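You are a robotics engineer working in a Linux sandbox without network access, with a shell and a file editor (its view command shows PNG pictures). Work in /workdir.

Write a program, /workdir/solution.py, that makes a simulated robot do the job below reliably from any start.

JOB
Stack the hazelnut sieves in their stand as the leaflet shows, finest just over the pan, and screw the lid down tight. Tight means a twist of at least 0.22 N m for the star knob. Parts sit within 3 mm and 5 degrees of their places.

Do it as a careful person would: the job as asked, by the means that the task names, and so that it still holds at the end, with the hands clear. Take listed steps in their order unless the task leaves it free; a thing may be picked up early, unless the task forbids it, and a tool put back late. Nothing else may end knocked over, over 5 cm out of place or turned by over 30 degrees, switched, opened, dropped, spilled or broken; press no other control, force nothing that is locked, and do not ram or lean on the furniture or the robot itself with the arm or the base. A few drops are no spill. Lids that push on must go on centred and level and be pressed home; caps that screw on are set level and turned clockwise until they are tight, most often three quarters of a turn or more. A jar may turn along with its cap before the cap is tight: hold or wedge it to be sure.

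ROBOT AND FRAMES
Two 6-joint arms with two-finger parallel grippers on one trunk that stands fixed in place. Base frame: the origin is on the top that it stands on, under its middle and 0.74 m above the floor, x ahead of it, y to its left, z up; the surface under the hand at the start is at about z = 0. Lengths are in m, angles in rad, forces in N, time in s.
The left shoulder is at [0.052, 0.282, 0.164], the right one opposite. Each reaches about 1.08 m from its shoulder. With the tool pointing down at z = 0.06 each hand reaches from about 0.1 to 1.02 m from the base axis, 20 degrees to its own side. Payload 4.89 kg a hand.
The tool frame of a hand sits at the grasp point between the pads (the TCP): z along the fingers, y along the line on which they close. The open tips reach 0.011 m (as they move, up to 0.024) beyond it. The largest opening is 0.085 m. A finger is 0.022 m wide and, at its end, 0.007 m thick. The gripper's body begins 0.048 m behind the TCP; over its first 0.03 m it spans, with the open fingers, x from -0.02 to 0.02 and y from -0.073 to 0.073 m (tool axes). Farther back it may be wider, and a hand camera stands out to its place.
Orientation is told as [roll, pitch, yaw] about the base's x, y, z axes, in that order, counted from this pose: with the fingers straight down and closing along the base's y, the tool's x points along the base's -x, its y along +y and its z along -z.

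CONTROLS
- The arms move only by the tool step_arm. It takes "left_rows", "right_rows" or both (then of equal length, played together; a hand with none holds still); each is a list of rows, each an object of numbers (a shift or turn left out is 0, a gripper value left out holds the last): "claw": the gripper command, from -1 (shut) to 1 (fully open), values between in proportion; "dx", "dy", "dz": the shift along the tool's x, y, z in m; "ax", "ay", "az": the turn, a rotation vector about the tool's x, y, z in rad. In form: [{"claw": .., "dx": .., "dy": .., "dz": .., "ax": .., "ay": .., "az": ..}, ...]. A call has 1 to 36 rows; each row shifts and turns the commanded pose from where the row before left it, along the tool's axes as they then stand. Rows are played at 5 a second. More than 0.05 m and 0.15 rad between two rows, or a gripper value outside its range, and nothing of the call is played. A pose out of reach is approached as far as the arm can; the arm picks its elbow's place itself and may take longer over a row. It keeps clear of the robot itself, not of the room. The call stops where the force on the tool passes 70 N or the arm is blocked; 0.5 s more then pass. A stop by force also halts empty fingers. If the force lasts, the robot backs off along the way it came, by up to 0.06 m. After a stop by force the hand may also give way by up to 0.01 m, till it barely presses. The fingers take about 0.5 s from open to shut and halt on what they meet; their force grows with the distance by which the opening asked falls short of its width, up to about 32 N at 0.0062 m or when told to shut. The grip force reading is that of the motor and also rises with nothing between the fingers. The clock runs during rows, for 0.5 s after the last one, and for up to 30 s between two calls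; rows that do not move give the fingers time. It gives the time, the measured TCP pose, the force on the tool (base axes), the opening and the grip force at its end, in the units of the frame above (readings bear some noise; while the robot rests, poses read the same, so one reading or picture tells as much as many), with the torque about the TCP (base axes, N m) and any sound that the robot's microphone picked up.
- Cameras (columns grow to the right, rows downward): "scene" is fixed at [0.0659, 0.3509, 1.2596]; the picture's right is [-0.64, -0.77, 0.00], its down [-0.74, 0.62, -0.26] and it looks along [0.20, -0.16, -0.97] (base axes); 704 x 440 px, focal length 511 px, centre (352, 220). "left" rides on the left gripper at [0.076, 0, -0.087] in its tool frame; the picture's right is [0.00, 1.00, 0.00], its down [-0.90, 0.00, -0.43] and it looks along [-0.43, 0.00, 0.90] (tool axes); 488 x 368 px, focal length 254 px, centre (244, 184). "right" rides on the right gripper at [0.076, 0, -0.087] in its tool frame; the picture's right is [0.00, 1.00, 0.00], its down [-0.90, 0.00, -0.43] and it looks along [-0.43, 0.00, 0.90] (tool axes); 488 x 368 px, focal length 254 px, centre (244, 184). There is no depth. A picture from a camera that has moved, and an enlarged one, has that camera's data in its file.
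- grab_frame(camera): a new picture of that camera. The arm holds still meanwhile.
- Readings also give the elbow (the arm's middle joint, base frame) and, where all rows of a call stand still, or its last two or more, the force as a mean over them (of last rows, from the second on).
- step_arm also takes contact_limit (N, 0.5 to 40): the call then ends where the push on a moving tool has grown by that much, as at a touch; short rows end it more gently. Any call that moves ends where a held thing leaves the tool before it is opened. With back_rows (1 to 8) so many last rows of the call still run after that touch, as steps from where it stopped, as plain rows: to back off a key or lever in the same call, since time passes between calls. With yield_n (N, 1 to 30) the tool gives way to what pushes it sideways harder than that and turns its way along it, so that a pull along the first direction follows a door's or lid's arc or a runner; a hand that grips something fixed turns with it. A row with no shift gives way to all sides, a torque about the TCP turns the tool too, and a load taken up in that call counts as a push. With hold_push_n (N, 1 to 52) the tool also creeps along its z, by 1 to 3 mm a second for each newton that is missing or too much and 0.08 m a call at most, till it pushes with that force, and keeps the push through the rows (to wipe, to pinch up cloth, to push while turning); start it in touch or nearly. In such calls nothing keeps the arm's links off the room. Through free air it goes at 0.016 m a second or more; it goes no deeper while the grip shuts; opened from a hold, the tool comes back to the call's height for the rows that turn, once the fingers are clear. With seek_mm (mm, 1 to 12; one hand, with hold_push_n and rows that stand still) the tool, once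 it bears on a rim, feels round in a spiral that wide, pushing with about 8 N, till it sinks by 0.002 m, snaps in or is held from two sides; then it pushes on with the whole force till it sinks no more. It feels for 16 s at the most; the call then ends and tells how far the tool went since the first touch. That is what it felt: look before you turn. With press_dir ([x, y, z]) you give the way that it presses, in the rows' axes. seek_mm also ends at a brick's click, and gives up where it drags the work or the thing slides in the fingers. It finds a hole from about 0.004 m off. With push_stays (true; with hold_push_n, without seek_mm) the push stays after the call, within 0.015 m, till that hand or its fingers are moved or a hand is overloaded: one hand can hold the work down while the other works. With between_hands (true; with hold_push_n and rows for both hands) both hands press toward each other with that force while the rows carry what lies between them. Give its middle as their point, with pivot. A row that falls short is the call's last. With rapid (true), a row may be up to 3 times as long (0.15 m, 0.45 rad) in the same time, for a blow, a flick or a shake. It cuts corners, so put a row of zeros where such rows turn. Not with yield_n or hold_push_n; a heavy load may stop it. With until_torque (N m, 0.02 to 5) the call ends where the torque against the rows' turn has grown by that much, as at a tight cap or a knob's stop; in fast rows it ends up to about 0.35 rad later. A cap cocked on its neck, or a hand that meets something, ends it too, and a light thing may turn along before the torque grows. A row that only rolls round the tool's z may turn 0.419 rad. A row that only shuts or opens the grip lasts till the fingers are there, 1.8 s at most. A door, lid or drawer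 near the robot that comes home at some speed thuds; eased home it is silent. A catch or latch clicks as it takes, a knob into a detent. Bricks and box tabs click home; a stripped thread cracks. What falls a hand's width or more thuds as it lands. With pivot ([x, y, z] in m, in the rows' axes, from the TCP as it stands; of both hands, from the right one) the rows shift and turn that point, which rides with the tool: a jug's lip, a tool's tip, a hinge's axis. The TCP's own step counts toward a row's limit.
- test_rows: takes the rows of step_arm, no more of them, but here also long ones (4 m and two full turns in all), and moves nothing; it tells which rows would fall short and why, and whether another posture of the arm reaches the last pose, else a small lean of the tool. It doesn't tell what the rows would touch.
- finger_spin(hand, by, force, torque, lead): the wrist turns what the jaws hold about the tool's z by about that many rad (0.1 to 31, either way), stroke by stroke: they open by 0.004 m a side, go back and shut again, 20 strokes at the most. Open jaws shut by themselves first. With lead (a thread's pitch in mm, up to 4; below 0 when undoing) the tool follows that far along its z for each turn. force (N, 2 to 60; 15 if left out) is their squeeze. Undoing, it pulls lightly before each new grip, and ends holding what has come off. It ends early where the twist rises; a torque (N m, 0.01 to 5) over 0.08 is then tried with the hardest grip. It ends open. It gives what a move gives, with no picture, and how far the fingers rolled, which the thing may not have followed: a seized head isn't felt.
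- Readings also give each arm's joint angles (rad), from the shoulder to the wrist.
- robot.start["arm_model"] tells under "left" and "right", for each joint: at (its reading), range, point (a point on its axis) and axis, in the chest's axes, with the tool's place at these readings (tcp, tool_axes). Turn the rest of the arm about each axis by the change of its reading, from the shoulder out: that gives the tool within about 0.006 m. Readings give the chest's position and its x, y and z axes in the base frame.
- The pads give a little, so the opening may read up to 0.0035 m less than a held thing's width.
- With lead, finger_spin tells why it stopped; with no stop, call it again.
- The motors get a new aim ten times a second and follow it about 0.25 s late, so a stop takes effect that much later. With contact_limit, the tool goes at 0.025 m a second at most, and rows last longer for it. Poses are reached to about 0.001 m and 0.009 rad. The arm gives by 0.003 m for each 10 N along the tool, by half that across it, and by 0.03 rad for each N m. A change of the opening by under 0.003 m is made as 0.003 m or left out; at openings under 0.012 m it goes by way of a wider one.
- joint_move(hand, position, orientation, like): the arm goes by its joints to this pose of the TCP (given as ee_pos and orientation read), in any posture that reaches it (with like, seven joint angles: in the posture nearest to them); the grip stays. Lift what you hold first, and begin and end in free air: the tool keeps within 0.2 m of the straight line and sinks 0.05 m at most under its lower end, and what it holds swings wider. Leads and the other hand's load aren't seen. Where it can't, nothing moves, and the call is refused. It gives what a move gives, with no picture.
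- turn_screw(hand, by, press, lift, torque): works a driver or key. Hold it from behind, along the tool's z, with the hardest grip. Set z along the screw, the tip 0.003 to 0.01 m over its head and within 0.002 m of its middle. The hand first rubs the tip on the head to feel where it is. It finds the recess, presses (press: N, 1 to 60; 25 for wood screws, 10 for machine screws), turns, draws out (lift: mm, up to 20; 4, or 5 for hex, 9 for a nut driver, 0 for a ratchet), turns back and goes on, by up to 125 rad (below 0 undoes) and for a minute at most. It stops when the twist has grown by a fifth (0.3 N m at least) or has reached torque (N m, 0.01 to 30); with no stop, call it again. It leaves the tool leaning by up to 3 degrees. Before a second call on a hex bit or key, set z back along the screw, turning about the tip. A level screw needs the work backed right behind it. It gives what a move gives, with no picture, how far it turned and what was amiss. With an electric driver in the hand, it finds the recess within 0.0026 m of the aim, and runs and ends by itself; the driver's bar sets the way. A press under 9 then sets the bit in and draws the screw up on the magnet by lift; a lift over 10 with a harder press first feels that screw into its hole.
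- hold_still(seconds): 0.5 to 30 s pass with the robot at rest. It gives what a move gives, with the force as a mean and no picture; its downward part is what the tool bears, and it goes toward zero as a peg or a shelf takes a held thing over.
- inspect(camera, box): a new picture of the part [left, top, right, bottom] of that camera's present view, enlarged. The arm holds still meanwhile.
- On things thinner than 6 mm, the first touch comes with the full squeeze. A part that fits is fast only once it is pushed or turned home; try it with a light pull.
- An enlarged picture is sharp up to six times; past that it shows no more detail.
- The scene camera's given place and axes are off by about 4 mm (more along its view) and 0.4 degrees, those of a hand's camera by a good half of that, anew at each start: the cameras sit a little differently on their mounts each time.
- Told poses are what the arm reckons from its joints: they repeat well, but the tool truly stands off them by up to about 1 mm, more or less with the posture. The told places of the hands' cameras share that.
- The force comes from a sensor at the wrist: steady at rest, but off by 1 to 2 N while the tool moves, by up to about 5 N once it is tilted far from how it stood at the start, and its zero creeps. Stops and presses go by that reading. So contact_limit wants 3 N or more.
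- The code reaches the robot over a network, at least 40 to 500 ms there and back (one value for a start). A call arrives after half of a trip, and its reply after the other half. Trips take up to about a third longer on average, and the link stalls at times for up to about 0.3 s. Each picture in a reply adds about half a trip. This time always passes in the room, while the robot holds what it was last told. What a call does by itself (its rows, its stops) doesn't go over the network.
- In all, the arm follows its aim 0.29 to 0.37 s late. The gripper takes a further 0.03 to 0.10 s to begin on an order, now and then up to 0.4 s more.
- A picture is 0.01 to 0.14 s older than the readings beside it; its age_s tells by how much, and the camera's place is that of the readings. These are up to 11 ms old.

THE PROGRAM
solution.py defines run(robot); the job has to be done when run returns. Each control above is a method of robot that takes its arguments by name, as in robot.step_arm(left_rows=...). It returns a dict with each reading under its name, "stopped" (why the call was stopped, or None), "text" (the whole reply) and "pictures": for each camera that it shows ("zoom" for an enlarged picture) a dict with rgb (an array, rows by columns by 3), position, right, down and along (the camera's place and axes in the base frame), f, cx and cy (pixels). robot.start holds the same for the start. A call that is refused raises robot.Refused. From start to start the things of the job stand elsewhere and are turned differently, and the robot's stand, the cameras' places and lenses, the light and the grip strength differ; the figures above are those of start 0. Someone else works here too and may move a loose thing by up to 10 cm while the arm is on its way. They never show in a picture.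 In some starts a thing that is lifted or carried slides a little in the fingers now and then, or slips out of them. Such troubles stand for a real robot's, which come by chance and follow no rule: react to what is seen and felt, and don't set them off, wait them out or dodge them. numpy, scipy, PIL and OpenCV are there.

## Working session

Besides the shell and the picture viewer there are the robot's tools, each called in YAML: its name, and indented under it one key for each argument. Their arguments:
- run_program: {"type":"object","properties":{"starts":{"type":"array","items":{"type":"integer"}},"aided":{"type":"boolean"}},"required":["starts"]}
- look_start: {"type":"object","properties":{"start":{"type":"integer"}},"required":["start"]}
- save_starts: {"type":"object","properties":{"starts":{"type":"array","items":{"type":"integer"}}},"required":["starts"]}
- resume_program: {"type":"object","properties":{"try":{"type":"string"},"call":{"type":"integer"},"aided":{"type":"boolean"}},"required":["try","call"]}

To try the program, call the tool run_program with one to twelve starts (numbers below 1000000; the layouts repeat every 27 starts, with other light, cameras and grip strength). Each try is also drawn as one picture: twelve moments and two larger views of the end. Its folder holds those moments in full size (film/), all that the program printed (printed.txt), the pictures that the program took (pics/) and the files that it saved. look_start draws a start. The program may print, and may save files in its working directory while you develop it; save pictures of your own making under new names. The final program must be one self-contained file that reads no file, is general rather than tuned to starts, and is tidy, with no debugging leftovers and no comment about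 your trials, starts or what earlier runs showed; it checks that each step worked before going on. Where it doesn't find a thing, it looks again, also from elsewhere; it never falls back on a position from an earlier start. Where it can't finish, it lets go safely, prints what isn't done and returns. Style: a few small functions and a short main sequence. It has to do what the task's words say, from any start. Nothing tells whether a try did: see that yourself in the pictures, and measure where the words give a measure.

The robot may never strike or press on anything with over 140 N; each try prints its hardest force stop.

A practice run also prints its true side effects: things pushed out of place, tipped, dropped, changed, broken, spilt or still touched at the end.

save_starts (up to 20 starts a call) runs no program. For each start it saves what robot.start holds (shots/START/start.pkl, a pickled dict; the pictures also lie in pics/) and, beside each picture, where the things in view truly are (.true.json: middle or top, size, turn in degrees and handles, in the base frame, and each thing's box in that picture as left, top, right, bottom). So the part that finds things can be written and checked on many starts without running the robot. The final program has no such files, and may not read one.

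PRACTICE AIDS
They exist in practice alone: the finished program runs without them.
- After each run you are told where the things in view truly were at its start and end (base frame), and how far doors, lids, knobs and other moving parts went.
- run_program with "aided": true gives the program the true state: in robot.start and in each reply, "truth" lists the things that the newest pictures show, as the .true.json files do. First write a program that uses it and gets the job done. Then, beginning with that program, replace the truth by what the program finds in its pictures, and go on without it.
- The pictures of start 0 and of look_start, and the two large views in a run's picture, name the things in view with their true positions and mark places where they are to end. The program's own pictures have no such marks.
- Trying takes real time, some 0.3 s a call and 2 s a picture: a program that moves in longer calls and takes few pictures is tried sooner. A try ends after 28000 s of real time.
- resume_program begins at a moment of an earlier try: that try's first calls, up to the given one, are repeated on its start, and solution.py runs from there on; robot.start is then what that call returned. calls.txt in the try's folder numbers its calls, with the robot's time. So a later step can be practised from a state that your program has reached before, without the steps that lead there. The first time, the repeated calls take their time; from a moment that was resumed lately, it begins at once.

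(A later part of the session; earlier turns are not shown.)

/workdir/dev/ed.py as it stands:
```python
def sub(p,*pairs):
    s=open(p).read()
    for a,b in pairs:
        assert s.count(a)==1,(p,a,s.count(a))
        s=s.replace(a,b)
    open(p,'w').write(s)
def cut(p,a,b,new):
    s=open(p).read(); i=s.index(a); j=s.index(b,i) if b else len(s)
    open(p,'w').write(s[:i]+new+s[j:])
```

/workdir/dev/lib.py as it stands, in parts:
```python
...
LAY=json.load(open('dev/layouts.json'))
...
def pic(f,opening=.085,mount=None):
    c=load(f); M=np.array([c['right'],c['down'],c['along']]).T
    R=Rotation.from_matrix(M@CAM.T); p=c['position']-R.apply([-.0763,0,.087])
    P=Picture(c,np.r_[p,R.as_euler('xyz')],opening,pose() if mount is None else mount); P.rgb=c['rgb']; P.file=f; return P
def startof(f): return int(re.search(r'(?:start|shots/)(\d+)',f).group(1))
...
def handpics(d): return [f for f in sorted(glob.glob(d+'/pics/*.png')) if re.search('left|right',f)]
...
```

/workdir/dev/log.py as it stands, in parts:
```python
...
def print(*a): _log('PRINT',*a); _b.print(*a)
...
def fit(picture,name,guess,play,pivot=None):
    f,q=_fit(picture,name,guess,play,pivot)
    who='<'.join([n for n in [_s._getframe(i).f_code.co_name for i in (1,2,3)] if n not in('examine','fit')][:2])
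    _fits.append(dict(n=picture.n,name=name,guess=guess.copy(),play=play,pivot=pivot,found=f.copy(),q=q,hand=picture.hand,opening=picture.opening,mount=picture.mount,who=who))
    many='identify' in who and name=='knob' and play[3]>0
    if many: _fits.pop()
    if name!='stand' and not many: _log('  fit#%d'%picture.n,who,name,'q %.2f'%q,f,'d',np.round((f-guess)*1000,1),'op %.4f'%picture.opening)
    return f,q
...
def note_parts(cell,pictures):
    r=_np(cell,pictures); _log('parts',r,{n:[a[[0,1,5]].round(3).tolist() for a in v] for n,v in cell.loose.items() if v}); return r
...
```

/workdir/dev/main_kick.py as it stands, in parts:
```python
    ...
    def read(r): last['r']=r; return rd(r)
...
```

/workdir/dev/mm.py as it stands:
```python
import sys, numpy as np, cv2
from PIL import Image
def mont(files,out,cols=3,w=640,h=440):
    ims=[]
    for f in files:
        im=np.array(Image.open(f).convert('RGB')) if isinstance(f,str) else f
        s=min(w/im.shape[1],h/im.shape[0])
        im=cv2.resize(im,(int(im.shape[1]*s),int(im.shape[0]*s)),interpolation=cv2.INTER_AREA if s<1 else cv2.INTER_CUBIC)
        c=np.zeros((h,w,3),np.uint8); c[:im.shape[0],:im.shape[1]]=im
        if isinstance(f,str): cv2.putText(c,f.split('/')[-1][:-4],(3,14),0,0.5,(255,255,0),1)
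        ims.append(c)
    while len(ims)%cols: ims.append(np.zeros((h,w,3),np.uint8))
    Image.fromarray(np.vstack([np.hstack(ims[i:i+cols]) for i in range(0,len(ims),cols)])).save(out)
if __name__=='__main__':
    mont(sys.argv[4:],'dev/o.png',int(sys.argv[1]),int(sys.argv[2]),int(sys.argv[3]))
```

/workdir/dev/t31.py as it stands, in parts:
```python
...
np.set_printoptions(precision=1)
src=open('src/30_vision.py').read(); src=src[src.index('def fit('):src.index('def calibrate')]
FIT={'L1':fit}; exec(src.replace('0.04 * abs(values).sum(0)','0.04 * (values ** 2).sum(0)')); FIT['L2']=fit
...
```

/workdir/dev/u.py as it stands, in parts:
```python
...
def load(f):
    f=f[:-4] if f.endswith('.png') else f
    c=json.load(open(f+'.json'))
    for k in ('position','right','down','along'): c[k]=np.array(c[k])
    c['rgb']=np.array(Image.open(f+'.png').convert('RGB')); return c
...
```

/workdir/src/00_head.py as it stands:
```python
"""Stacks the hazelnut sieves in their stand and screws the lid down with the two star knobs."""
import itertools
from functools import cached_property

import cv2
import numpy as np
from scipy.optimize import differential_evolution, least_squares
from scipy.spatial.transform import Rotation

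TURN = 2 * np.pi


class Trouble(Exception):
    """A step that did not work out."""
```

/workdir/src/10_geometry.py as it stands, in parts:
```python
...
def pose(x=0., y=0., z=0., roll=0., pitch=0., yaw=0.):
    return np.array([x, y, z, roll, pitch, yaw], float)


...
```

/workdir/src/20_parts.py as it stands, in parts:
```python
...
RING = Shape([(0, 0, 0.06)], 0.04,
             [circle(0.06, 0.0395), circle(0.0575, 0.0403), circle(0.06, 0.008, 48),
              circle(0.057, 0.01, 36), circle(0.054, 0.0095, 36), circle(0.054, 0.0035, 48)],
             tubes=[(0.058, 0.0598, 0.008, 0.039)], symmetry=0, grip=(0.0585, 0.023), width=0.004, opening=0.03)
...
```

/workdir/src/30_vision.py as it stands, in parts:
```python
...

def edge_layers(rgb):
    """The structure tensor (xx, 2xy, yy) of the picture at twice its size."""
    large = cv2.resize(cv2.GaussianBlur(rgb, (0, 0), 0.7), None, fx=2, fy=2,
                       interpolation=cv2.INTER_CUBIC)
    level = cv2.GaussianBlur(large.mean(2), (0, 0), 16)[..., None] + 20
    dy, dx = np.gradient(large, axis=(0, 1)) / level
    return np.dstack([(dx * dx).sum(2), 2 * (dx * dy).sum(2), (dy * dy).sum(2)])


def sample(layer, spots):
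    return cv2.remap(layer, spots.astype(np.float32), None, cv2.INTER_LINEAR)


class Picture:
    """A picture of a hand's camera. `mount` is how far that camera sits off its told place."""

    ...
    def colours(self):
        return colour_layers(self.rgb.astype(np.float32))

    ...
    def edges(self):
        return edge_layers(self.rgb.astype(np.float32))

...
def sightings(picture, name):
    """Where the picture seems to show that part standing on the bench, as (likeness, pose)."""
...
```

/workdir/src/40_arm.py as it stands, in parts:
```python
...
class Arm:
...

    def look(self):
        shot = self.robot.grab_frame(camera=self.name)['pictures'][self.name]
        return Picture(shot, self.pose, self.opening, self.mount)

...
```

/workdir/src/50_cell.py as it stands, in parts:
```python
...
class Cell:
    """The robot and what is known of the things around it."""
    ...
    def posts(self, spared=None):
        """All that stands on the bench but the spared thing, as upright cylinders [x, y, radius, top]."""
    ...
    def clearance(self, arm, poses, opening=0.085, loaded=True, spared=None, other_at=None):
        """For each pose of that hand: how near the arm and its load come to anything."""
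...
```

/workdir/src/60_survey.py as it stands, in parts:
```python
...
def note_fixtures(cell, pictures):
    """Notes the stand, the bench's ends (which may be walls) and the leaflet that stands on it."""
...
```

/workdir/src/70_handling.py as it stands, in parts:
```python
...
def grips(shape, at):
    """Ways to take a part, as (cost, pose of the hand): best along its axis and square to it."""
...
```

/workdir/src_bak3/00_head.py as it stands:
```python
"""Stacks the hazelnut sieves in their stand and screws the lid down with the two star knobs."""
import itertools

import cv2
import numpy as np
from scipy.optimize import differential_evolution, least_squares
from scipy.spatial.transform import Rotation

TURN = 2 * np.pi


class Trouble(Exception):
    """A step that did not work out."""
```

```bash
cd /workdir && cat src/70_handling.py src/80_main.py; cat dev/log.py
```

```text
# ---------------------------------------------------------------- taking and placing

BITE = 0.013    # how far beyond the TCP the shut pads bite
GAP = 0.035     # height over its seat at which a part is lined up
FALLEN = 0.45   # tilt from which on a part has to be stood up again
YAWS = np.arange(24) * TURN / 24
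LEANS = np.arange(-5, 6) * 0.2


def examine(arm, name, guess, play, pivot=None):
    """The pose of the part as a new picture shows it; it has to be near the guess."""
    picture = arm.look()
    for wider in (1, 2):
        found, share = fit(picture, name, guess, wider * play, pivot)
        if share > 0.4:
            return found
    raise Trouble('it is not where it was')


def fallen_knob(at, tip, yaw=0., twist=0.):
    turned = chain(pose(roll=tip, yaw=yaw), pose(yaw=twist))
    return KNOB.resting(turned + pose(*at[:2]) - KNOB.middle(turned))


def stances(shape, at):
    """Ways in which a part may lie near that pose, as (pose, play, handicap), the likeliest first."""
    spin = 3.4 / shape.symmetry if shape.symmetry else 0
    yield at, pose(0.03, 0.03, yaw=spin), 0
    yield at, pose(0.06, 0.06, yaw=spin), 0
    if shape is KNOB:
        yield fallen_knob(at, np.pi), pose(0.03, 0.03, yaw=spin), 0
        for angles in itertools.product((0.77, np.pi / 2), YAWS[::2], (0, TURN / 12)):
            yield fallen_knob(at, *angles), pose(0.012, 0.012, 0.002, 0.15, 0.15, 0.3), 0.1
    else:
        yield raised(at, 0.01), pose(0.025, 0.025, 0.012, 0.35, 0.35, spin / 4), 0.15


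def identify(arm, name, at):
    """How the part lies, which may be askew after a fall, as a new picture shows it."""
    picture, best, best_share = arm.look(), None, 0.4
    for guess, play, handicap in stances(SHAPES[name], at):
        found, share = fit(picture, name, guess, play)
        if share - handicap > best_share:
            best, best_share = found, share - handicap
        if best_share > 0.78:
            break
    if best is None:
        raise Trouble('it is not where it was')
    return best


def check_hold(arm):
    """Measures how the part sits in the fingers, since it may have slid, and returns its pose."""
    shape, up = SHAPES[arm.load], axes(arm.gripped)[:, 2]
    pivot = chain(arm.pose, pose(z=-BITE, pitch=np.arctan2(up[0], up[2])))
    sway = (0, 0.1) if shape is KNOB else (0.1, 0.2)
    play = pose(0.005, 0.003, 0.01, *sway, 0.05 * shape.symmetry)
    guess = raised(chain(arm.pose, arm.gripped), arm.bias)
    found = raised(examine(arm, arm.load, guess, play, pivot), -arm.bias)
    arm.held = chain(inverse(arm.pose), found)
    return found


def grips(shape, at):
    """Ways to take a part, as (cost, pose of the hand): best along its axis and square to it."""
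    radius, height = shape.grip
    x, y, z = backed(at, height)[:3]
    up = axes(at)[:, 2]
    sloping = np.hypot(up[0], up[1]) > 0.1
    for yaw, lean, side in itertools.product(YAWS, LEANS, {radius, -radius}):
        hand = pose(x, y, max(z, height) + 0.004 * abs(np.sin(lean)), pitch=lean,
                    yaw=yaw + (np.arctan2(up[1], up[0]) if sloping else at[5]))
        _, across, along = np.clip(up @ axes(hand), -1, 1)
        cost = 6 * np.arccos(along) + 15 * abs(across) + 2 * abs(np.sin(yaw * shape.symmetry / 2))
        yield cost, chain(hand, pose(0, side, BITE))


def hover(cell, shape, at):
    """Brings the hand that suits best over the part. Returns its arm and the pose to grip from."""
    return cell.approach(cell.arms, list(grips(shape, at)), lambda hand: backed(hand, HOVER),
                         shape.opening, spared=at)


def take(cell, name):
    """Picks up a part, looking again on the way in case it has been moved. Returns the arm."""
    if not cell.loose[name]:
        raise Trouble('it is not in sight')
    shape, at = SHAPES[name], cell.loose[name][0]
    cell.doubted.append(at)
    arm, hand = hover(cell, shape, at)
    at[:] = identify(arm, name, at)
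    arm, hand = hover(cell, shape, at)
    arm.go(hand, step=0.005, contact_limit=8)
    if apart(at, examine(arm, name, at, pose(0.008, 0.008))) > 0.005:
        raise Trouble('it has moved')
    arm.grip(0)
    if arm.opening < shape.width / 2 or arm.opening > shape.width + 0.007:
        raise Trouble('the fingers missed it')
    cell.doubted.pop()
    arm.load, arm.bias = name, 0.
    arm.held = arm.gripped = chain(inverse(arm.pose), cell.loose[name].pop(0))
    arm.bias = check_hold(arm)[2] - at[2]
    retreat(arm)
    return arm


def retreat(arm):
    """Draws the hand back the way it came: along itself from the bench, upward from the stand."""
    arm.go(backed(arm.aim, HOVER) if arm.pose[2] < 0.05 else raised(arm.aim, HOVER))


def let_go(arm):
    opening, arm.load = SHAPES[arm.load].opening, None
    arm.grip(opening)
    retreat(arm)


def lower(arm, hand):
    """Lowers the held part gently, with the hand to about that pose. Returns whether it has touched."""
    return bool(arm.move(raised(hand, 0.012), step=0.003, contact_limit=4)
                or arm.move(raised(hand, -0.01), step=0.001, contact_limit=3))


def set_down(cell, arm):
    """Sets the held part down on a free spot, as near to upright as the hand can turn it."""
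    name, shape, handy = arm.load, SHAPES[arm.load], (0.42, cell.stand[1] + arm.side * 0.3)
    need = max(np.hypot(x, y) + radius for x, y, radius in shape.discs) + 0.015
    spots = [spot for spot in GRID[::8, ::8].reshape(-1, 2) if room_at(cell, spot) > need]
    spots.sort(key=lambda spot: apart(spot, handy) - 2 * min(room_at(cell, spot), 0.1))
    options = []
    for spot, lean, yaw in itertools.product(spots[:12:3], LEANS, YAWS[::2]):
        part = np.r_[spot, chain(pose(pitch=lean, yaw=yaw), arm.held)[2:]]
        options.append((8 * tilt(part), chain(shape.resting(part), inverse(arm.held))))
    _, hand = cell.approach([arm], options, lambda hand: backed(hand, HOVER), shape.opening)
    lower(arm, hand)
    let_go(arm)
    part = chain(hand, arm.held)
    cell.loose[name].insert(0, pose(*shape.middle(part)[:2], yaw=part[5]))


def fetch(cell, name):
    """Takes a part the right way up. Returns the arm that holds it."""
    for _ in range(6):
        arm = take(cell, name)
        if tilt(check_hold(arm)) < FALLEN:
            return arm
        set_down(cell, arm)
    raise Trouble('it does not stay upright')


def seated(shape, at, seat, slack=0.004):
    height = at[2] - seat[2]
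    return apart(at, seat) < 0.004 and -0.004 < height < slack - shape.discs[0, 2] * tilt(at)


def put(cell, arm, seat):
    """Lowers the held part by touch, and lets go only once it is down on the seat."""
    def over(height):
        return chain(raised(seat, height), inverse(arm.held))

    shape, lift = SHAPES[arm.load], ROD_TOP + 0.04 - seat[2]
    yaws = YAWS[::12] if shape is LID else YAWS
    options = [(0., chain(seat + pose(yaw=yaw), inverse(arm.held))) for yaw in yaws]
    _, hand = cell.approach([arm], options, lambda hand: raised(hand, lift), shape.opening, cell.stand)
    seat, cell.shaken = chain(hand, arm.held), True
    if lift > 0.1:
        check_hold(arm)
    for again in (False, True):
        arm.go(over(GAP))
        check_hold(arm)
        arm.go(over(GAP))
        touched = lower(arm, over(0))
        if arm.load in ('pan', 'knob'):    # the stand bears a push; the loose stack does not
            arm.push_home(seek=again or shape is KNOB)
        if seated(shape, check_hold(arm), seat, slack=0.003) and touched:
            return let_go(arm)
    raise Trouble('it does not go down on its seat')


def near_seat(arm, name, seat):
    """The pose of the part on or askew over its seat, as the hand above it sees it; or None."""
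    picture, shape = arm.look(), SHAPES[name]
    turn = 0.1 * shape.symmetry
    for guess, play in ((seat, pose(0.005, 0.005, 0.008, 0.08, 0.08, turn)),
                        (raised(seat, 0.007), pose(0.02, 0.02, 0.014, 0.25, 0.25, turn))):
        found, share = fit(picture, name, guess, play)
        if share > {RING: 0.72, LID: 0.64, KNOB: 0.56}[shape]:
            return found
    return None


# ---------------------------------------------------------------- stacking

ATTEMPTS = 8    # at any one step


def accept(cell, found, seat):
    """Counts the step as done if its part is down on the seat, and returns whether it is."""
    name = STEPS[cell.done][0]
    if found is None or not seated(SHAPES[name], found, seat):
        return False
    off_axis = np.clip(0.6 * (found - seat)[:2], -0.001, 0.001)    # nested rings have some play
    cell.done, cell.shaken, cell.shift = cell.done + 1, False, pose(*off_axis * (name in RINGS))
    return True


def do_step(cell):
    name, place = STEPS[cell.done]
    arm = fetch(cell, name)
    seat = chain(arm.stand, place)
    put(cell, arm, seat + cell.shift)
    if not accept(cell, near_seat(arm, name, seat), seat):
        raise Trouble('it has not stayed on its seat')


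def draw_back(cell):
    """After a step has failed: the hands draw back, and set down what they still hold."""
    cell.shunned.append(cell.choice)
    for arm in cell.arms:
        if not arm.load:
            arm.grip(max(arm.opening, 0.02) + 0.01)
        if arm.pose[2] < 0.05:
            arm.move(backed(arm.pose, HOVER), step=0.005, contact_limit=20)
        elif apart(arm.pose, cell.stand) < 0.1 and arm.pose[2] < TRAVEL:
            arm.move(raised(arm.pose, TRAVEL - arm.pose[2]), step=0.005, contact_limit=20)
        if arm.load:
            set_down(cell, arm)


def take_stock(cell):
    """Finds out, from the top down, how much of the stack is right, and takes off what is not."""
    top = STEPS[cell.done][1][2] + 0.01
    for cell.done in range(cell.done, -1, -1):
        name, place = STEPS[cell.done]
        arm, _ = hover(cell, SHAPES[name], chain(cell.stand, pose(*place[:2], top)))
        seat = chain(arm.stand, place)
        found = near_seat(arm, name, seat)
        if accept(cell, found, seat):
            return
        if found is not None:
            cell.loose[name].insert(0, found)
            set_down(cell, take(cell, name))
    cell.shaken, cell.shift = False, pose()


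def stack(cell):
    """Does the steps in their order. After any trouble it looks at how things stand and goes on."""
    failed_at = []
    while cell.missing():
        step = cell.done + 1
        try:
            if failed_at:
                draw_back(cell)
                if cell.shaken or not search(cell):
                    take_stock(cell)
                    search(cell)
            while cell.missing():
                step = cell.done + 1
                do_step(cell)
        except Trouble as trouble:
            print(f'Trouble at step {step}: {trouble}.')
            failed_at.append(step)
            if failed_at.count(step) == ATTEMPTS:
                raise Trouble(f'step {step} fails again and again') from trouble


# ---------------------------------------------------------------- screwing down

def spin(arm, rod, turned, angle):
    """Turns the knob on that rod on by the angle at most. Returns how far, and whether it is tight."""
    foot = max(THREAD_START - THREAD_PITCH * turned / TURN, KNOB_SEAT + 0.001)
    hand = chain(arm.stand, pose(0, rod, foot + KNOB.grip[1] + BITE))
    hand[5] = arm.heading(hand[None])[0][0]
    arm.go(raised(hand, 0.045), hand, opening=KNOB.opening)
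    reply = arm.call(arm.robot.finger_spin, hand=arm.name, by=angle, force=15, torque=TIGHT,
                     lead=1000 * THREAD_PITCH)
    arm.grip(KNOB.opening)
    arm.go(raised(arm.aim, 0.045))
    return reply['fingers rolled'], 'twist' in (reply['stopped'] or '')


def screw_down(cell):
    """Runs the knobs down in turn, so that the lid stays level, till neither goes any further."""
    arm = min(cell.arms, key=lambda arm: apart(arm.pose, cell.stand))
    cell.park(cell.other(arm))
    cell.travel(arm, raised(arm.stand, TRAVEL), opening=KNOB.opening)
    turned = dict.fromkeys(RODS, 0.)
    for _ in range(16):
        done = True
        for rod in RODS:
            rolled, tight = spin(arm, rod, turned[rod], float(np.clip(30 - turned[rod], 3, 15)))
            turned[rod] += rolled
            done = done and tight and rolled < 0.6
        if done:
            return
    raise Trouble('the knobs do not get tight')


def check_knobs(cell):
    for rod in RODS:
        arm, _ = hover(cell, KNOB, chain(cell.stand, pose(0, rod, THREAD_START)))
        seat = chain(arm.stand, pose(0, rod, KNOB_SEAT))
        if not seated(KNOB, examine(arm, 'knob', seat, pose(0.004, 0.004, 0.009, yaw=0.6)), seat):
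            raise Trouble('a knob is tight but does not seem to be down on the lid')


# ---------------------------------------------------------------- the job

def withdraw(cell):
    """Puts down whatever is still held and takes the hands away."""
    try:
        if cell.missing():
            draw_back(cell)
        for arm in cell.arms:
            cell.park(arm)
    except Trouble as trouble:
        print(f'The hands may not be clear: {trouble}.')


def run(robot):
    cell = Cell(robot)
    try:
        search(cell)
        for arm in cell.arms:
            measure_stand(cell, arm)
        stack(cell)
        screw_down(cell)
        check_knobs(cell)
        print('The sieves are stacked and the lid is tight.')
    except Trouble as trouble:
        left_out = ', '.join(cell.missing()) or 'nothing'
        print(f'Not done: {trouble}. Not in the stand: {left_out}. The lid is not known to be tight.')
    if cell.stand is not None:
        withdraw(cell)


import warnings as _w; _w.simplefilter('ignore')
import builtins as _b, traceback as _tb, sys as _s, pickle as _pk
np.set_printoptions(precision=4,suppress=True,linewidth=200)
_f=open('log.txt','w'); _T=[0.]; _N=[1]; _fits=[]
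def _log(*a): _b.print('%6.1f'%_T[0],*a,file=_f,flush=True)
def print(*a): _log('PRINT',*a); _b.print(*a)
_call=Arm.call
def _c(self,control,**k):
    z0=self.pose.copy(); ld=self.load
    try: r=_call(self,control,**k); _T[0]=r['time']
    except Trouble as e: _log('   LOST',ld,self.name,z0[:3],'->',self.pose[:3],len(list(k.values())[0]),e); raise
    o={a:b for a,b in k.items() if not a.endswith('rows')}
    heard=[l for l in r['text'].split('\n') if 'heard' in l]
    if r['stopped'] or o or heard:
        _log('   ',self.name,{a:(np.round(b,2).tolist() if not isinstance(b,str) else b) for a,b in o.items()},'->',self.pose,'op %.4f'%self.opening,'F',np.round(r[self.name+'_contact_force'],1),(r['stopped'] or '')[:60],heard or '',r.get('fingers rolled',''))
    return r
Arm.call=_c
_look=Arm.look
def _l(self):
    p=_look(self); _N[0]+=1; p.n=_N[0]; p.hand=self.pose.copy(); p.opening=self.opening; p.arm=self.name; return p
Arm.look=_l
_fit=fit
def fit(picture,name,guess,play,pivot=None):
    f,q=_fit(picture,name,guess,play,pivot)
    who='<'.join([n for n in [_s._getframe(i).f_code.co_name for i in (1,2,3)] if n not in('examine','fit')][:2])
    _fits.append(dict(n=picture.n,name=name,guess=guess.copy(),play=play,pivot=pivot,found=f.copy(),q=q,hand=picture.hand,opening=picture.opening,mount=picture.mount,who=who))
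    many='identify' in who and name=='knob' and play[3]>0
    if many: _fits.pop()
    if name!='stand' and not many: _log('  fit#%d'%picture.n,who,name,'q %.2f'%q,f,'d',np.round((f-guess)*1000,1),'op %.4f'%picture.opening)
    return f,q
_np=note_parts
def note_parts(cell,pictures):
    r=_np(cell,pictures); _log('parts',r,{n:[a[[0,1,5]].round(3).tolist() for a in v] for n,v in cell.loose.items() if v}); return r
_ms=measure_stand
def measure_stand(cell,arm):
    _ms(cell,arm); _log('calib',arm.name,arm.mount,arm.stand[[0,1,5]])
_ch=Cell.approach
def _cho(self,*a,**k):
    arm,at=_ch(self,*a,**k); _log('approach',arm.name,at); return arm,at
Cell.approach=_cho
_re=Arm.reaches
def _rea(self,*w):
    ok=_re(self,*w)
    if not ok: _log('   unreachable',self.name,len(w),w[-1])
    return ok
Arm.reaches=_rea
_id=identify
def identify(arm,name,at):
    import time; t=time.process_time(); f=_id(arm,name,at); _log('identified',name,f,'tilt %.2f'%tilt(f),'%.1f s'%(time.process_time()-t))
    _fits.append(dict(_fits[-1],found=f.copy(),guess=at.copy(),who='identified')); return f
_run=run
def run(robot):
    try: _run(robot)
    except Exception: _log(_tb.format_exc()); _b.print('CRASH, see log')
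    _log('END',__import__('resource').getrusage(0).ru_maxrss//1024,'MB'); _pk.dump(_fits,open('fits.pkl','wb'))
```

```bash
cd /workdir && ls runs | tail -30 && cat dev/main_cycle.py && ls runs/042* | head -20
```

```text
046_start208
046_start209
046_start210
046_start211
047_start1
048_start200
049_start212
049_start213
049_start214
049_start215
049_start216
049_start217
049_start218
049_start219
049_start220
049_start221
049_start222
049_start223
050_start1001
050_start1002
050_start1003
050_start1004
050_start1005
050_start1006
050_start1007
050_start224
050_start225
050_start226
050_start242
050_start244
import warnings; warnings.simplefilter('ignore')
_f=open('log.txt','w')
def P(*a): print(*a,file=_f,flush=True)
np.set_printoptions(precision=4,suppress=True,linewidth=200)
_let=let_go; REL=[]
def let_go(arm):
    REL.append((arm,arm.pose.copy())); _let(arm)
def state(r):
    t={x['name'].replace('sieve','').strip():x for x in r['truth']}
    return np.array([[*t[n]['centre'],t[n]['yaw'],t[n]['tilt']] if n in t else [np.nan]*5 for n in RINGS[:N]],float)
def run(robot):
    global N
    rng=np.random.default_rng(int(abs(robot.start['pictures']['scene']['position'][0])*1e6)); N=int(rng.choice(LEVELS))
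    cell=Cell(robot); search(cell)
    for arm in cell.arms: measure_stand(cell,arm)
    for level,name in enumerate(RINGS[:N]): install(cell,name,pose(z=PLATE_TOP+level*NESTING))
    arm,h0=REL[-1]; robot.grab_frame(camera='scene'); s0=state(robot.hold_still(seconds=.5))
    if np.isnan(s0).any(): robot.grab_frame(camera=arm.name); s0=state(robot.hold_still(seconds=.5))
    seat=chain(arm.stand,pose(z=PLATE_TOP+(N-1)*NESTING)); h0[2]+=.0003; local=chain(inverse(seat),h0); P('N',N,'lean %.2f'%tilt(h0),s0.tolist())
    last={}; rd=arm.read
    def read(r): last['r']=r; return rd(r)
    arm.read=read
    def hand(psi,err=pose(),up=0.): return unwound(chain(seat+pose(z=up,yaw=psi)+err,local),h0[5])
    psi=0.; arm.go(h0,step=.005)
    for i in range(CYCLES):
        how=WAYS[rng.integers(len(WAYS))]; a=state(last['r'])
        arm.grip(0); op=arm.opening; new=rng.uniform(-.2,.2); err=pose(*rng.normal(0,.0006,2),rng.normal(0,.0006),*rng.normal(0,.005,2))
        arm.move(hand(psi,up=.014),hand(new,err,.013),step=.005); psi=new; b=state(last['r'])
        kind,v=how
        if kind=='touch': st=arm.move(hand(psi,err,-.004),step=v[0],contact_limit=v[1])
        else: st=arm.move(hand(psi,err,v),step=.001,contact_limit=3)
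        r=last['r']; c=state(r); z=arm.pose[2]-h0[2]; F=r[arm.name+'_contact_force']; op2=arm.opening
        arm.grip(.03); arm.move(hand(psi)); d=state(last['r'])
        def hop(p,q,n): return int(np.nanmax(np.r_[0,abs((q[:n,3]-p[:n,3]+180)%360-180)]))
        bad=np.nanmax(np.r_[d[:,4]/2,abs(d[:,2]-s0[:,2])/.0025])>=1
        P('C',i,str(how).replace(' ',''),'z %.1f'%(z*1000),'stop',int(bool(st))+int('passed' in (st or '')),'hops',hop(a,b,N-1),hop(b,c,N-1),hop(c,d,N-1),hop(c,d,N),'op %.1f %.1f'%(op*1000,op2*1000),'err',np.round(err[:2]*1000,1).tolist(),'yaw',d[-1,3],'BAD %s %s %s'%(b.tolist(),c.tolist(),d.tolist()) if bad else '')
        if bad: break
runs/042_start27:
calls.txt
film
film.png
log.txt
pics
printed.txt
solution.py

runs/042_start28:
calls.txt
film
film.png
log.txt
pics
printed.txt
solution.py

runs/042_start29:
calls.txt
```

```bash
cd /workdir && ls runs/050*/ | head -40; free -m; nproc
```

```text
runs/050_start1001/:
calls.txt
film
film.png
fits.pkl
log.txt
pics
printed.txt
solution.py

runs/050_start1002/:
calls.txt
film
film.png
fits.pkl
log.txt
pics
printed.txt
solution.py

runs/050_start1003/:
calls.txt
film
film.png
fits.pkl
log.txt
pics
printed.txt
solution.py

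runs/050_start1004/:
calls.txt
film
film.png
fits.pkl
log.txt
pics
printed.txt
solution.py

               total        used        free      shared  buff/cache   available
Mem:            3984         358        3640          13         219        3626
Swap:              0           0           0
2
```

```bash
cd /workdir && cat runs/042_*/log.txt | grep '^C' | awk '{w=$3; n[w]++; if ($0 ~ /BAD/) b[w]++; if ($7>0) s[w]++; if ($10>2||$11>2) h[w]++ } END {for (w in n) print w, n[w], "bad", b[w]+0, "stops", s[w]+0, "hops", h[w]+0}'; grep -h BAD runs/042_*/log.txt | cut -c1-110; ls -d runs/04[0-8]* | cut -c1-8 | uniq -c
```

```text
('drop',0.002) 104 bad 3 stops 8 hops 1
('touch',(0.001,3)) 93 bad 0 stops 92 hops 0
('drop',0.005) 93 bad 4 stops 2 hops 1
('touch',(0.0005,2)) 104 bad 3 stops 104 hops 1
C 60 ('drop',0.002) z 10.6 stop 1 hops 10 0 7 7 op 2.8 2.8 err [0.1, 0.8] yaw 36.0 BAD [[0.386, -0.016, 0.057,
C 6 ('touch',(0.0005,2)) z -0.6 stop 1 hops 0 0 27 27 op 2.9 2.5 err [-0.7, -0.6] yaw -105.0 BAD [[0.33, -0.03
C 0 ('drop',0.002) z 5.9 stop 1 hops 0 0 0 8 op 4.8 4.8 err [-1.0, -0.5] yaw 91.0 BAD [[0.379, -0.131, 0.063, 
C 0 ('touch',(0.0005,2)) z 2.6 stop 1 hops 0 0 0 16 op 4.8 4.8 err [0.4, 0.3] yaw -78.0 BAD [[0.38, 0.17, 0.06
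C 88 ('drop',0.005) z 8.0 stop 1 hops 33 0 0 1 op 2.9 2.3 err [-0.4, -1.0] yaw -82.0 BAD [[0.379, 0.12, 0.05, 
C 1 ('touch',(0.0005,2)) z 7.7 stop 1 hops 0 0 0 28 op 3.6 3.6 err [0.1, -0.9] yaw -73.0 BAD [[0.379, -0.032, 
C 26 ('drop',0.005) z 4.9 stop 0 hops 5 0 1 1 op 2.8 2.8 err [0.7, -0.3] yaw -154.0 BAD [[0.379, -0.03, 0.05, 
C 22 ('drop',0.005) z 5.5 stop 0 hops 0 0 5 8 op 2.8 2.8 err [0.8, -0.3] yaw 100.0 BAD [[0.38, 0.019, 0.05, -6
C 0 ('drop',0.002) z 1.8 stop 0 hops 0 0 0 22 op 4.7 4.7 err [0.0, -0.1] yaw 23.0 BAD [[0.331, 0.071, 0.064, 1
C 1 ('drop',0.005) z 5.0 stop 0 hops 0 0 0 4 op 4.8 4.8 err [-0.2, -1.1] yaw -80.0 BAD [[0.38, -0.031, 0.063, 
      1 runs/040
      1 runs/041
     12 runs/042
      4 runs/043
      6 runs/044
     12 runs/045
     12 runs/046
      1 runs/047
      1 runs/048
```

```bash
cd /workdir && grep -v "fit#" runs/050_start1004/log.txt | sed -n 1,80p | cut -c1-220
```

```text
  11.9 parts True {'red': [[0.596, 0.046, 0.0]], 'yellow': [[0.372, 0.51, 0.0]], 'green': [[0.236, -0.054, 0.0]], 'blue': [[0.18, 0.17, 0.0]], 'lid': [[0.484, 0.314, 0.262]], 'pan': [[0.376, -0.382, 0.0]], 'knob': [[0.37
  42.9 calib left [-0.0008  0.0002  0.0034  0.0005  0.001  -0.0005] [ 0.3805  0.1205 -0.0006]
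  79.7 calib right [-0.0011 -0.0026 -0.0025 -0.0033  0.0018  0.0015] [0.3797 0.1207 0.0004]
  88.9 approach right [ 0.376  -0.3235  0.036   0.      0.     -0.    ]
  88.9 identified pan [ 0.3785 -0.3796  0.      0.      0.      0.    ] tilt 0.00 0.7 s
  92.2 approach right [ 0.3785 -0.3211  0.036   0.      0.     -0.    ]
  95.7     right {'contact_limit': 8} -> [ 0.3781 -0.3203  0.0351 -0.002   0.     -0.002 ] op 0.0300 F [-0.3  0.1  0.5]   
 104.0 approach right [ 0.3226  0.1356  0.0659 -0.0006  0.0038  1.3074]
 110.1     right {'contact_limit': 4} -> [ 0.3224  0.1349  0.0769 -0.003   0.      1.309 ] op 0.0028 F [ 0.   0.3 -0.8]   
 112.7     right {'contact_limit': 3} -> [ 0.3234  0.1356  0.0695 -0.003  -0.002   1.311 ] op 0.0028 F [ 1.4  0.3 -1.3] stopped in row 10 (right hand): the force on the tool change  
 116.2     right {'hold_push_n': 6, 'press_dir': [0.0, 0.0, 1.0], 'yield_n': 1.5} -> [ 0.3232  0.1356  0.0654 -0.003  -0.002   1.309 ] op 0.0028 F [1.6 1.9 5.9]   
 126.2 approach right [ 0.6253 -0.0047  0.036   0.      0.      0.5236]
 126.2 identified red [0.6008 0.0487 0.     0.     0.     0.    ] tilt 0.00 0.2 s
 128.9 approach right [ 0.63   -0.0019  0.036   0.      0.      0.5236]
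 132.4     right {'contact_limit': 8} -> [ 0.6296 -0.0017  0.0342 -0.004   0.      0.522 ] op 0.0300 F [-0.3  0.2  0.5]   
 139.9 approach right [0.4385 0.1193 0.0967 0.003  0.0011 1.5696]
 145.8     right {'contact_limit': 4} -> [0.4383 0.1189 0.1092 0.002  0.004  1.569 ] op 0.0044 F [ 0.1  0.1 -0.8]   
 149.6     right {'contact_limit': 3} -> [0.4382 0.1192 0.0966 0.004  0.004  1.569 ] op 0.0044 F [-0.3  0.1  0.7] stopped in row 16 (right hand): the force on the tool change  
 161.5 approach left [0.4012 0.4593 0.036  0.     0.     0.5236]
 161.5 identified yellow [0.3703 0.5212 0.     0.     0.     0.    ] tilt 0.00 0.2 s
 164.4 approach left [0.3996 0.4705 0.036  0.     0.     0.5236]
 168.1     left {'contact_limit': 8} -> [0.3992 0.4699 0.0358 0.002  0.002  0.52  ] op 0.0304 F [-0.8 -0.1  1.1]   
 177.2 approach left [ 0.3242  0.1054  0.1303  0.0003  0.0077 -1.3152]
 182.9     left {'contact_limit': 4} -> [ 0.3236  0.1042  0.1413  0.002   0.     -1.316 ] op 0.0036 F [ 0.4 -0.4 -0.9]   
 186.6     left {'contact_limit': 3} -> [ 0.3242  0.1045  0.1298  0.003  -0.004  -1.316 ] op 0.0036 F [-0.1 -0.2  1.6] stopped in row 15 (left hand): the force on the tool changed  
 195.8 approach left [ 0.2511  0.0025  0.036   0.      0.     -0.2618]
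 195.8 identified green [ 0.2333 -0.0596  0.      0.      0.      0.    ] tilt 0.00 0.2 s
 198.8 approach left [ 0.2625 -0.009   0.036   0.      0.     -0.5236]
 202.3     left {'contact_limit': 8} -> [ 0.262  -0.0083  0.0356  0.005   0.002  -0.52  ] op 0.0300 F [-0.2 -0.3  0.4]   
 202.3 PRINT Trouble at step 4: it is not where it was.
 207.2     left {'contact_limit': 20} -> [ 0.2621 -0.0082  0.1052 -0.004   0.001  -0.528 ] op 0.0400 F [ 0.1 -0.6  0.1]   
 222.2 parts True {'green': [[0.172, -0.106, 0.0]], 'blue': [[0.18, 0.17, 0.0]], 'lid': [[0.484, 0.318, 0.262]], 'knob': [[0.372, -0.102, 0.0], [0.42, -0.254, 0.0]]}
 236.7 approach right [ 0.2285 -0.0909  0.036   0.      0.      1.8326]
 236.7 identified green [ 0.1685 -0.1099  0.      0.      0.      0.    ] tilt 0.00 0.2 s
 241.4 approach right [ 0.2192 -0.0807  0.036   0.      0.      2.0944]
 245.1     right {'contact_limit': 8} -> [ 0.2193 -0.0808  0.0354 -0.004   0.002   2.098 ] op 0.0300 F [0.4 0.5 1. ]   
 253.2 approach right [ 0.438   0.1207  0.162  -0.0018  0.002   1.5728]
 258.8     right {'contact_limit': 4} -> [ 0.4391  0.1198  0.1745  0.004  -0.018   1.569 ] op 0.0036 F [ 0.7  0.1 -0.7]   
 262.7     right {'contact_limit': 3} -> [ 0.4389  0.1202  0.1622 -0.002  -0.021   1.576 ] op 0.0036 F [ 0.6  0.2 -0.9] stopped in row 16 (right hand): the force on the tool change  
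 275.2 approach left [ 0.1386  0.1286  0.036   0.      0.     -0.7854]
 275.2 identified blue [0.1744 0.1672 0.     0.     0.     0.    ] tilt 0.00 0.2 s
 277.8 approach left [ 0.133   0.1259  0.036   0.      0.     -0.7854]
 281.3     left {'contact_limit': 8} -> [ 0.1343  0.1262  0.0358 -0.005   0.     -0.787 ] op 0.0300 F [-1.1 -0.6  1.2]   
 288.8 approach left [ 0.3408  0.0782  0.1939 -0.0013 -0.0019 -0.7856]
 294.1     left {'contact_limit': 4} -> [ 0.3412  0.0789  0.2056  0.     -0.005  -0.786 ] op 0.0032 F [ 0.  -1.  -0.8]   
 297.6     left {'contact_limit': 3} -> [ 0.3383  0.0649  0.2107 -0.011  -0.031  -0.777 ] op 0.0060 F [-2.5 -3.   1.5] stopped in row 15 (left hand): the force on the tool changed  
 297.6 PRINT Trouble at step 5: it is not where it was.
 303.2     left {'contact_limit': 20} -> [ 0.3369  0.0624  0.3061 -0.023  -0.047  -0.78  ] op 0.0060 F [-0.5 -1.1 -0.9]   
 308.5 approach left [0.369  0.3681 0.0324 0.     0.     0.    ]
 311.8     left {'contact_limit': 4} -> [ 0.3694  0.3646  0.0703 -0.007  -0.002   0.002 ] op 0.0060 F [ 0.  -0.2  0.9] stopped in row 13 (left hand): the force on the tool changed  
 319.5 approach left [ 0.4089  0.1714  0.204   0.      0.     -0.5232]
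 323.6 approach left [ 0.421   0.1621  0.204   0.      0.     -0.785 ]
 326.8 approach left [ 0.421   0.1621  0.204   0.      0.     -0.785 ]
 330.1 approach left [ 0.421   0.1621  0.204   0.      0.     -0.785 ]
 333.5 approach left [ 0.421   0.1621  0.204   0.      0.     -0.785 ]
 346.9 parts False {'yellow': [[0.132, 0.27, 0.0]], 'green': [[0.264, 0.29, 0.0]], 'blue': [[0.344, 0.402, 0.0]], 'lid': [[0.484, 0.318, 0.262]], 'pan': [[0.516, 0.09, 0.0]], 'knob': [[0.372, -0.102, 0.0], [0.42, -0.254,
 361.5 parts False {'yellow': [[0.132, 0.27, 0.0]], 'green': [[0.264, 0.29, 0.0]], 'blue': [[0.344, 0.402, 0.0]], 'lid': [[0.484, 0.318, 0.262]], 'pan': [[0.52, 0.09, 0.0]], 'knob': [[0.42, -0.254, 0.0], [0.372, -0.102, 
 381.9 parts False {'yellow': [[0.128, 0.266, 0.0]], 'green': [[0.264, 0.294, 0.0]], 'blue': [[0.344, 0.402, 0.0]], 'lid': [[0.484, 0.318, 0.262]], 'pan': [[0.52, 0.09, 0.0]], 'knob': [[0.42, -0.254, 0.0], [0.372, -0.102
 396.8 approach left [ 0.5493  0.1407  0.036   0.      0.     -0.5236]
 396.8 identified pan [0.5214 0.0878 0.     0.     0.     0.    ] tilt 0.00 0.7 s
 399.9 approach left [ 0.5506  0.1385  0.036   0.      0.     -0.5236]
 403.6     left {'contact_limit': 8} -> [ 0.5506  0.1385  0.0349 -0.002   0.002  -0.524 ] op 0.0300 F [ 0.  -0.1  0.8]   
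 411.0 approach left [ 0.4382  0.1215  0.0655 -0.0045  0.0062 -1.5728]
 415.8     left {'contact_limit': 4} -> [ 0.4398  0.1216  0.1085  0.007  -0.051  -1.576 ] op 0.0036 F [ 2.2 -1.4  7.9] stopped in row 3 (left hand): the force on the tool changed   
 419.3     left {'hold_push_n': 6, 'press_dir': [0.05, -0.01, 1.0], 'yield_n': 1.5} -> [ 0.4386  0.1222  0.1103  0.026  -0.049  -1.574 ] op 0.0036 F [ 0.3 -0.8  4.9]   
 420.7 PRINT Trouble at step 1: the left arm did not arrive: it fell short.
 428.6     left {'contact_limit': 20} -> [ 0.4376  0.1258  0.2773  0.047  -0.118  -1.581 ] op 0.0036 F [ 0.3 -1.4 -1. ]   
 429.8     left {'contact_limit': 20} -> [ 0.4377  0.126   0.2924  0.047  -0.118  -1.581 ] op 0.0036 F [-0.5 -1.4 -0.8]   
 437.5 approach left [ 0.4615  0.57    0.0349 -0.     -0.2     0.5236]
 442.2     left {'contact_limit': 4} -> [ 0.4606  0.5708  0.0479  0.004  -0.199   0.52  ] op 0.0036 F [ 0.2 -0.4 -0.9]   
 445.6     left {'contact_limit': 3} -> [ 0.4605  0.5714  0.0362  0.004  -0.199   0.52  ] op 0.0036 F [-0.3 -0.7 -0.2] stopped in row 14 (left hand): the force on the tool changed  
 458.1 approach left [ 0.329   0.0915  0.076   0.      0.     -1.0468]
 462.8 approach left [ 0.3431  0.0787  0.0739  0.     -0.2    -1.0057]
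 462.8 identified pan [ 0.3963  0.1056  0.0376 -0.0992 -0.1085 -0.0006] tilt 0.15 0.2 s
 465.4 approach left [ 0.343   0.0787  0.0739  0.     -0.2    -1.0057]
 468.9     left {'contact_limit': 8} -> [ 0.3435  0.0783  0.0736  0.002  -0.201  -1.007 ] op 0.0300 F [ 0.  -1.6  1.9]   
 483.6 approach left [0.331  0.5544 0.0378 0.     0.     1.5708]
 488.2     left {'contact_limit': 4} -> [ 0.331   0.5542  0.0508  0.     -0.003   1.572 ] op 0.0040 F [-0.5 -1.2  0. ]   
 491.5     left {'contact_limit': 3} -> [ 0.3304  0.5547  0.0403  0.002  -0.009   1.574 ] op 0.0040 F [ 0.3 -1.   0.5] stopped in row 13 (left hand): the force on the tool changed  
 507.3 parts True {'red': [[0.276, 0.55, 0.0]], 'yellow': [[0.132, 0.27, 0.0]], 'green': [[0.264, 0.29, 0.0]], 'blue': [[0.344, 0.402, 0.0]], 'lid': [[0.484, 0.318, 0.262]], 'pan': [[0.492, 0.526, 0.0]], 'knob': [[0.372,
```

```bash
cd /workdir && cp -r src src_bak4 && cat > dev/t59.py <<'E'
import resource,pickle,time,glob,warnings,tracemalloc; warnings.simplefilter('ignore')
exec(open('dev/lib.py').read())
for f in sorted(glob.glob('src/[4-8]*.py')): exec(open(f).read())
tracemalloc.start()
def rss(t):
    c,p=tracemalloc.get_traced_memory(); print('%-12s now %4d peak %4d  maxrss %d  %.1f s'%(t,c>>20,p>>20,resource.getrusage(0).ru_maxrss//1024,time.process_time())); tracemalloc.reset_peak()
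rss('import')
class R: pass
robot=R(); robot.start=pickle.load(open('shots/1/start.pkl','rb')); cell=Cell(robot); rss('cell')
ps=[pic(f) for f in handpics('runs/049_start217')[2:6]]; rss('pictures')
for p in ps: p.colours
rss('colours'); print({k:v.dtype for k,v in ps[0].colours.items()})
ps[0].edges; rss('edges'); print(ps[0].edges.dtype)
sightings(ps[0],'stand'); rss('sight')
note_fixtures(cell,ps); rss('fixtures'); note_parts(cell,ps); rss('parts'); print(len(cell.posts()))
fit(ps[1],'red',cell.loose['red'][0],pose(.01,.01,.01,.1,.1,.1)); rss('fit')
del ps
poses=np.array([p for _,p in grips(RING,cell.loose['red'][0])]); c=cell.clearance(cell.arms[1],poses); rss('clearance'); print(c.sum())
c=cell.clearance(cell.arms[1],poses); rss('clearance')
E
python3 dev/t59.py
```

```text
import       now    0 peak    0  maxrss 97  0.5 s
cell         now    1 peak    1  maxrss 98  0.5 s
pictures     now    7 peak    7  maxrss 106  0.6 s
colours      now   31 peak   41  maxrss 143  0.6 s
{'red': dtype('float32'), 'yellow': dtype('float32'), 'green': dtype('float32'), 'blue': dtype('float32'), 'bench': dtype('float32'), 'lit': dtype('float32'), 'grey': dtype('float32'), 'plain': dtype('float32'), 'dark': dtype('float32')}
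edges        now   40 peak   94  maxrss 206  0.8 s
float32
sight        now   40 peak   57  maxrss 206  1.2 s
fixtures     now   48 peak  104  maxrss 219  3.2 s
parts        now   48 peak   65  maxrss 219  6.0 s
180
fit          now   48 peak   54  maxrss 220  6.5 s
clearance    now    9 peak   48  maxrss 220  7.0 s
-78.34786515135487
clearance    now    9 peak   24  maxrss 220  7.4 s
```

```bash
cd /workdir && cat > /tmp/e.py <<'E'
exec(open('dev/ed.py').read())
sub('src/00_head.py',("import itertools\n","import gc\nimport itertools\n"))
cut('src/30_vision.py','def edge_layers','def sample','''def edge_layers(rgb):
    """The structure tensor (xx, 2xy, yy) of the picture at twice its size."""
    channels = [cv2.resize(channel, None, fx=2, fy=2, interpolation=cv2.INTER_CUBIC)
                for channel in cv2.split(cv2.GaussianBlur(rgb, (0, 0), 0.7))]
    level = cv2.GaussianBlur(sum(channels) / 3, (0, 0), 16) + 20
    tensor = np.zeros((*level.shape, 3), np.float32)
    for channel in channels:
        dy, dx = (slope / level for slope in np.gradient(channel))
        tensor[..., 0] += dx * dx
        tensor[..., 1] += 2 * dx * dy
        tensor[..., 2] += dy * dy
    return tensor


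''')
sub('src/40_arm.py',("""    def look(self):
""","""    def look(self):
        gc.collect()    # the optimiser leaves cycles that would keep old pictures in memory
"""))
E
python3 /tmp/e.py
cat > /tmp/c.py <<'E'
exec(open('dev/lib.py').read())
new=edge_layers; exec(open('src_bak4/30_vision.py').read()); old=edge_layers
p=pic(handpics('runs/050_start1001')[20]); a=p.rgb.astype(np.float32)
t=time.time();x=new(a);t1=time.time();y=old(a);t2=time.time(); print(abs(x-y).max(),abs(y).max(),t1-t,t2-t1,x.dtype)
E
python3 /tmp/c.py; python3 dev/t59.py; sed -i 's/p=pic(f); fit/gc.collect(); p=pic(f); fit/' dev/t60.py; python3 dev/t60.py
```

```text
1.7881393e-07 0.41815245 0.07561254501342773 0.15491223335266113 float32
import       now    0 peak    0  maxrss 97  0.6 s
cell         now    1 peak    1  maxrss 98  0.6 s
pictures     now    7 peak    7  maxrss 105  0.7 s
colours      now   31 peak   41  maxrss 143  0.7 s
{'red': dtype('float32'), 'yellow': dtype('float32'), 'green': dtype('float32'), 'blue': dtype('float32'), 'bench': dtype('float32'), 'lit': dtype('float32'), 'grey': dtype('float32'), 'plain': dtype('float32'), 'dark': dtype('float32')}
edges        now   40 peak   69  maxrss 179  0.8 s
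float32
sight        now   40 peak   57  maxrss 179  1.2 s
fixtures     now   48 peak   79  maxrss 190  3.4 s
parts        now   48 peak   65  maxrss 190  6.4 s
180
fit          now   48 peak   54  maxrss 190  7.0 s
clearance    now    9 peak   48  maxrss 190  7.6 s
-78.34786515135487
clearance    now    9 peak   24  maxrss 190  8.0 s
[(112, 1), (142, 1), (143, 1), (142, 1), (142, 1), (143, 1), (142, 1), (142, 1), (143, 1), (142, 1), (142, 1), (143, 1), (142, 1), (142, 1), (143, 1), (142, 1), (142, 1), (143, 1), (142, 1), (142, 1), (145, 1), (142, 1), (142, 1), (143, 1), (142, 1), (142, 1), (143, 1), (142, 1), (142, 1), (143, 1), (142, 1), (142, 1), (143, 1), (142, 1), (142, 1), (143, 1), (142, 1), (142, 1), (143, 1), (142, 1)] 144
```

```bash
cd /workdir && cat dev/mm.py; cat > dev/t61.py <<'E'
import warnings; warnings.simplefilter('ignore')
exec(open('dev/lib.py').read())
runs={}
for d in sorted(glob.glob('runs/046_*')+glob.glob('runs/049_*')+glob.glob('runs/050_*')): runs[startof(d)%27]=d
print(sorted(runs))
print([ (t['name'],t.get('centre') or t.get('middle')) for t in LAY['0']])
print(handpics(runs[0])[:8])
E
python3 dev/t61.py
```

```text
import sys, numpy as np, cv2
from PIL import Image
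def mont(files,out,cols=3,w=640,h=440):
    ims=[]
    for f in files:
        im=np.array(Image.open(f).convert('RGB')) if isinstance(f,str) else f
        s=min(w/im.shape[1],h/im.shape[0])
        im=cv2.resize(im,(int(im.shape[1]*s),int(im.shape[0]*s)),interpolation=cv2.INTER_AREA if s<1 else cv2.INTER_CUBIC)
        c=np.zeros((h,w,3),np.uint8); c[:im.shape[0],:im.shape[1]]=im
        if isinstance(f,str): cv2.putText(c,f.split('/')[-1][:-4],(3,14),0,0.5,(255,255,0),1)
        ims.append(c)
    while len(ims)%cols: ims.append(np.zeros((h,w,3),np.uint8))
    Image.fromarray(np.vstack([np.hstack(ims[i:i+cols]) for i in range(0,len(ims),cols)])).save(out)
if __name__=='__main__':
    mont(sys.argv[4:],'dev/o.png',int(sys.argv[1]),int(sys.argv[2]),int(sys.argv[3]))
[0, 1, 2, 3, 4, 5, 6, 7, 8, 9, 10, 11, 12, 13, 14, 15, 16, 17, 18, 19, 20, 21, 22, 23, 24, 25, 26]
[('sieve pan', [0.574, -0.33, 0.02]), ('red sieve', [0.582, -0.018, 0.02]), ('yellow sieve', [0.373, 0.525, 0.02]), ('green sieve', [0.236, -0.158, 0.02]), ('blue sieve', [0.201, 0.294, 0.02]), ('sieve lid', [0.501, 0.282, 0.019]), ('star knob', [0.289, -0.374, 0.01]), ('star knob', [0.441, -0.333, 0.01]), ('leaflet', [0.703, 0.456, 0.133])]
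['runs/049_start216/pics/000_left.png', 'runs/049_start216/pics/000_right.png', 'runs/049_start216/pics/003_left.png', 'runs/049_start216/pics/006_right.png', 'runs/049_start216/pics/010_left.png', 'runs/049_start216/pics/015_right.png', 'runs/049_start216/pics/024_left.png', 'runs/049_start216/pics/028_left.png']
```

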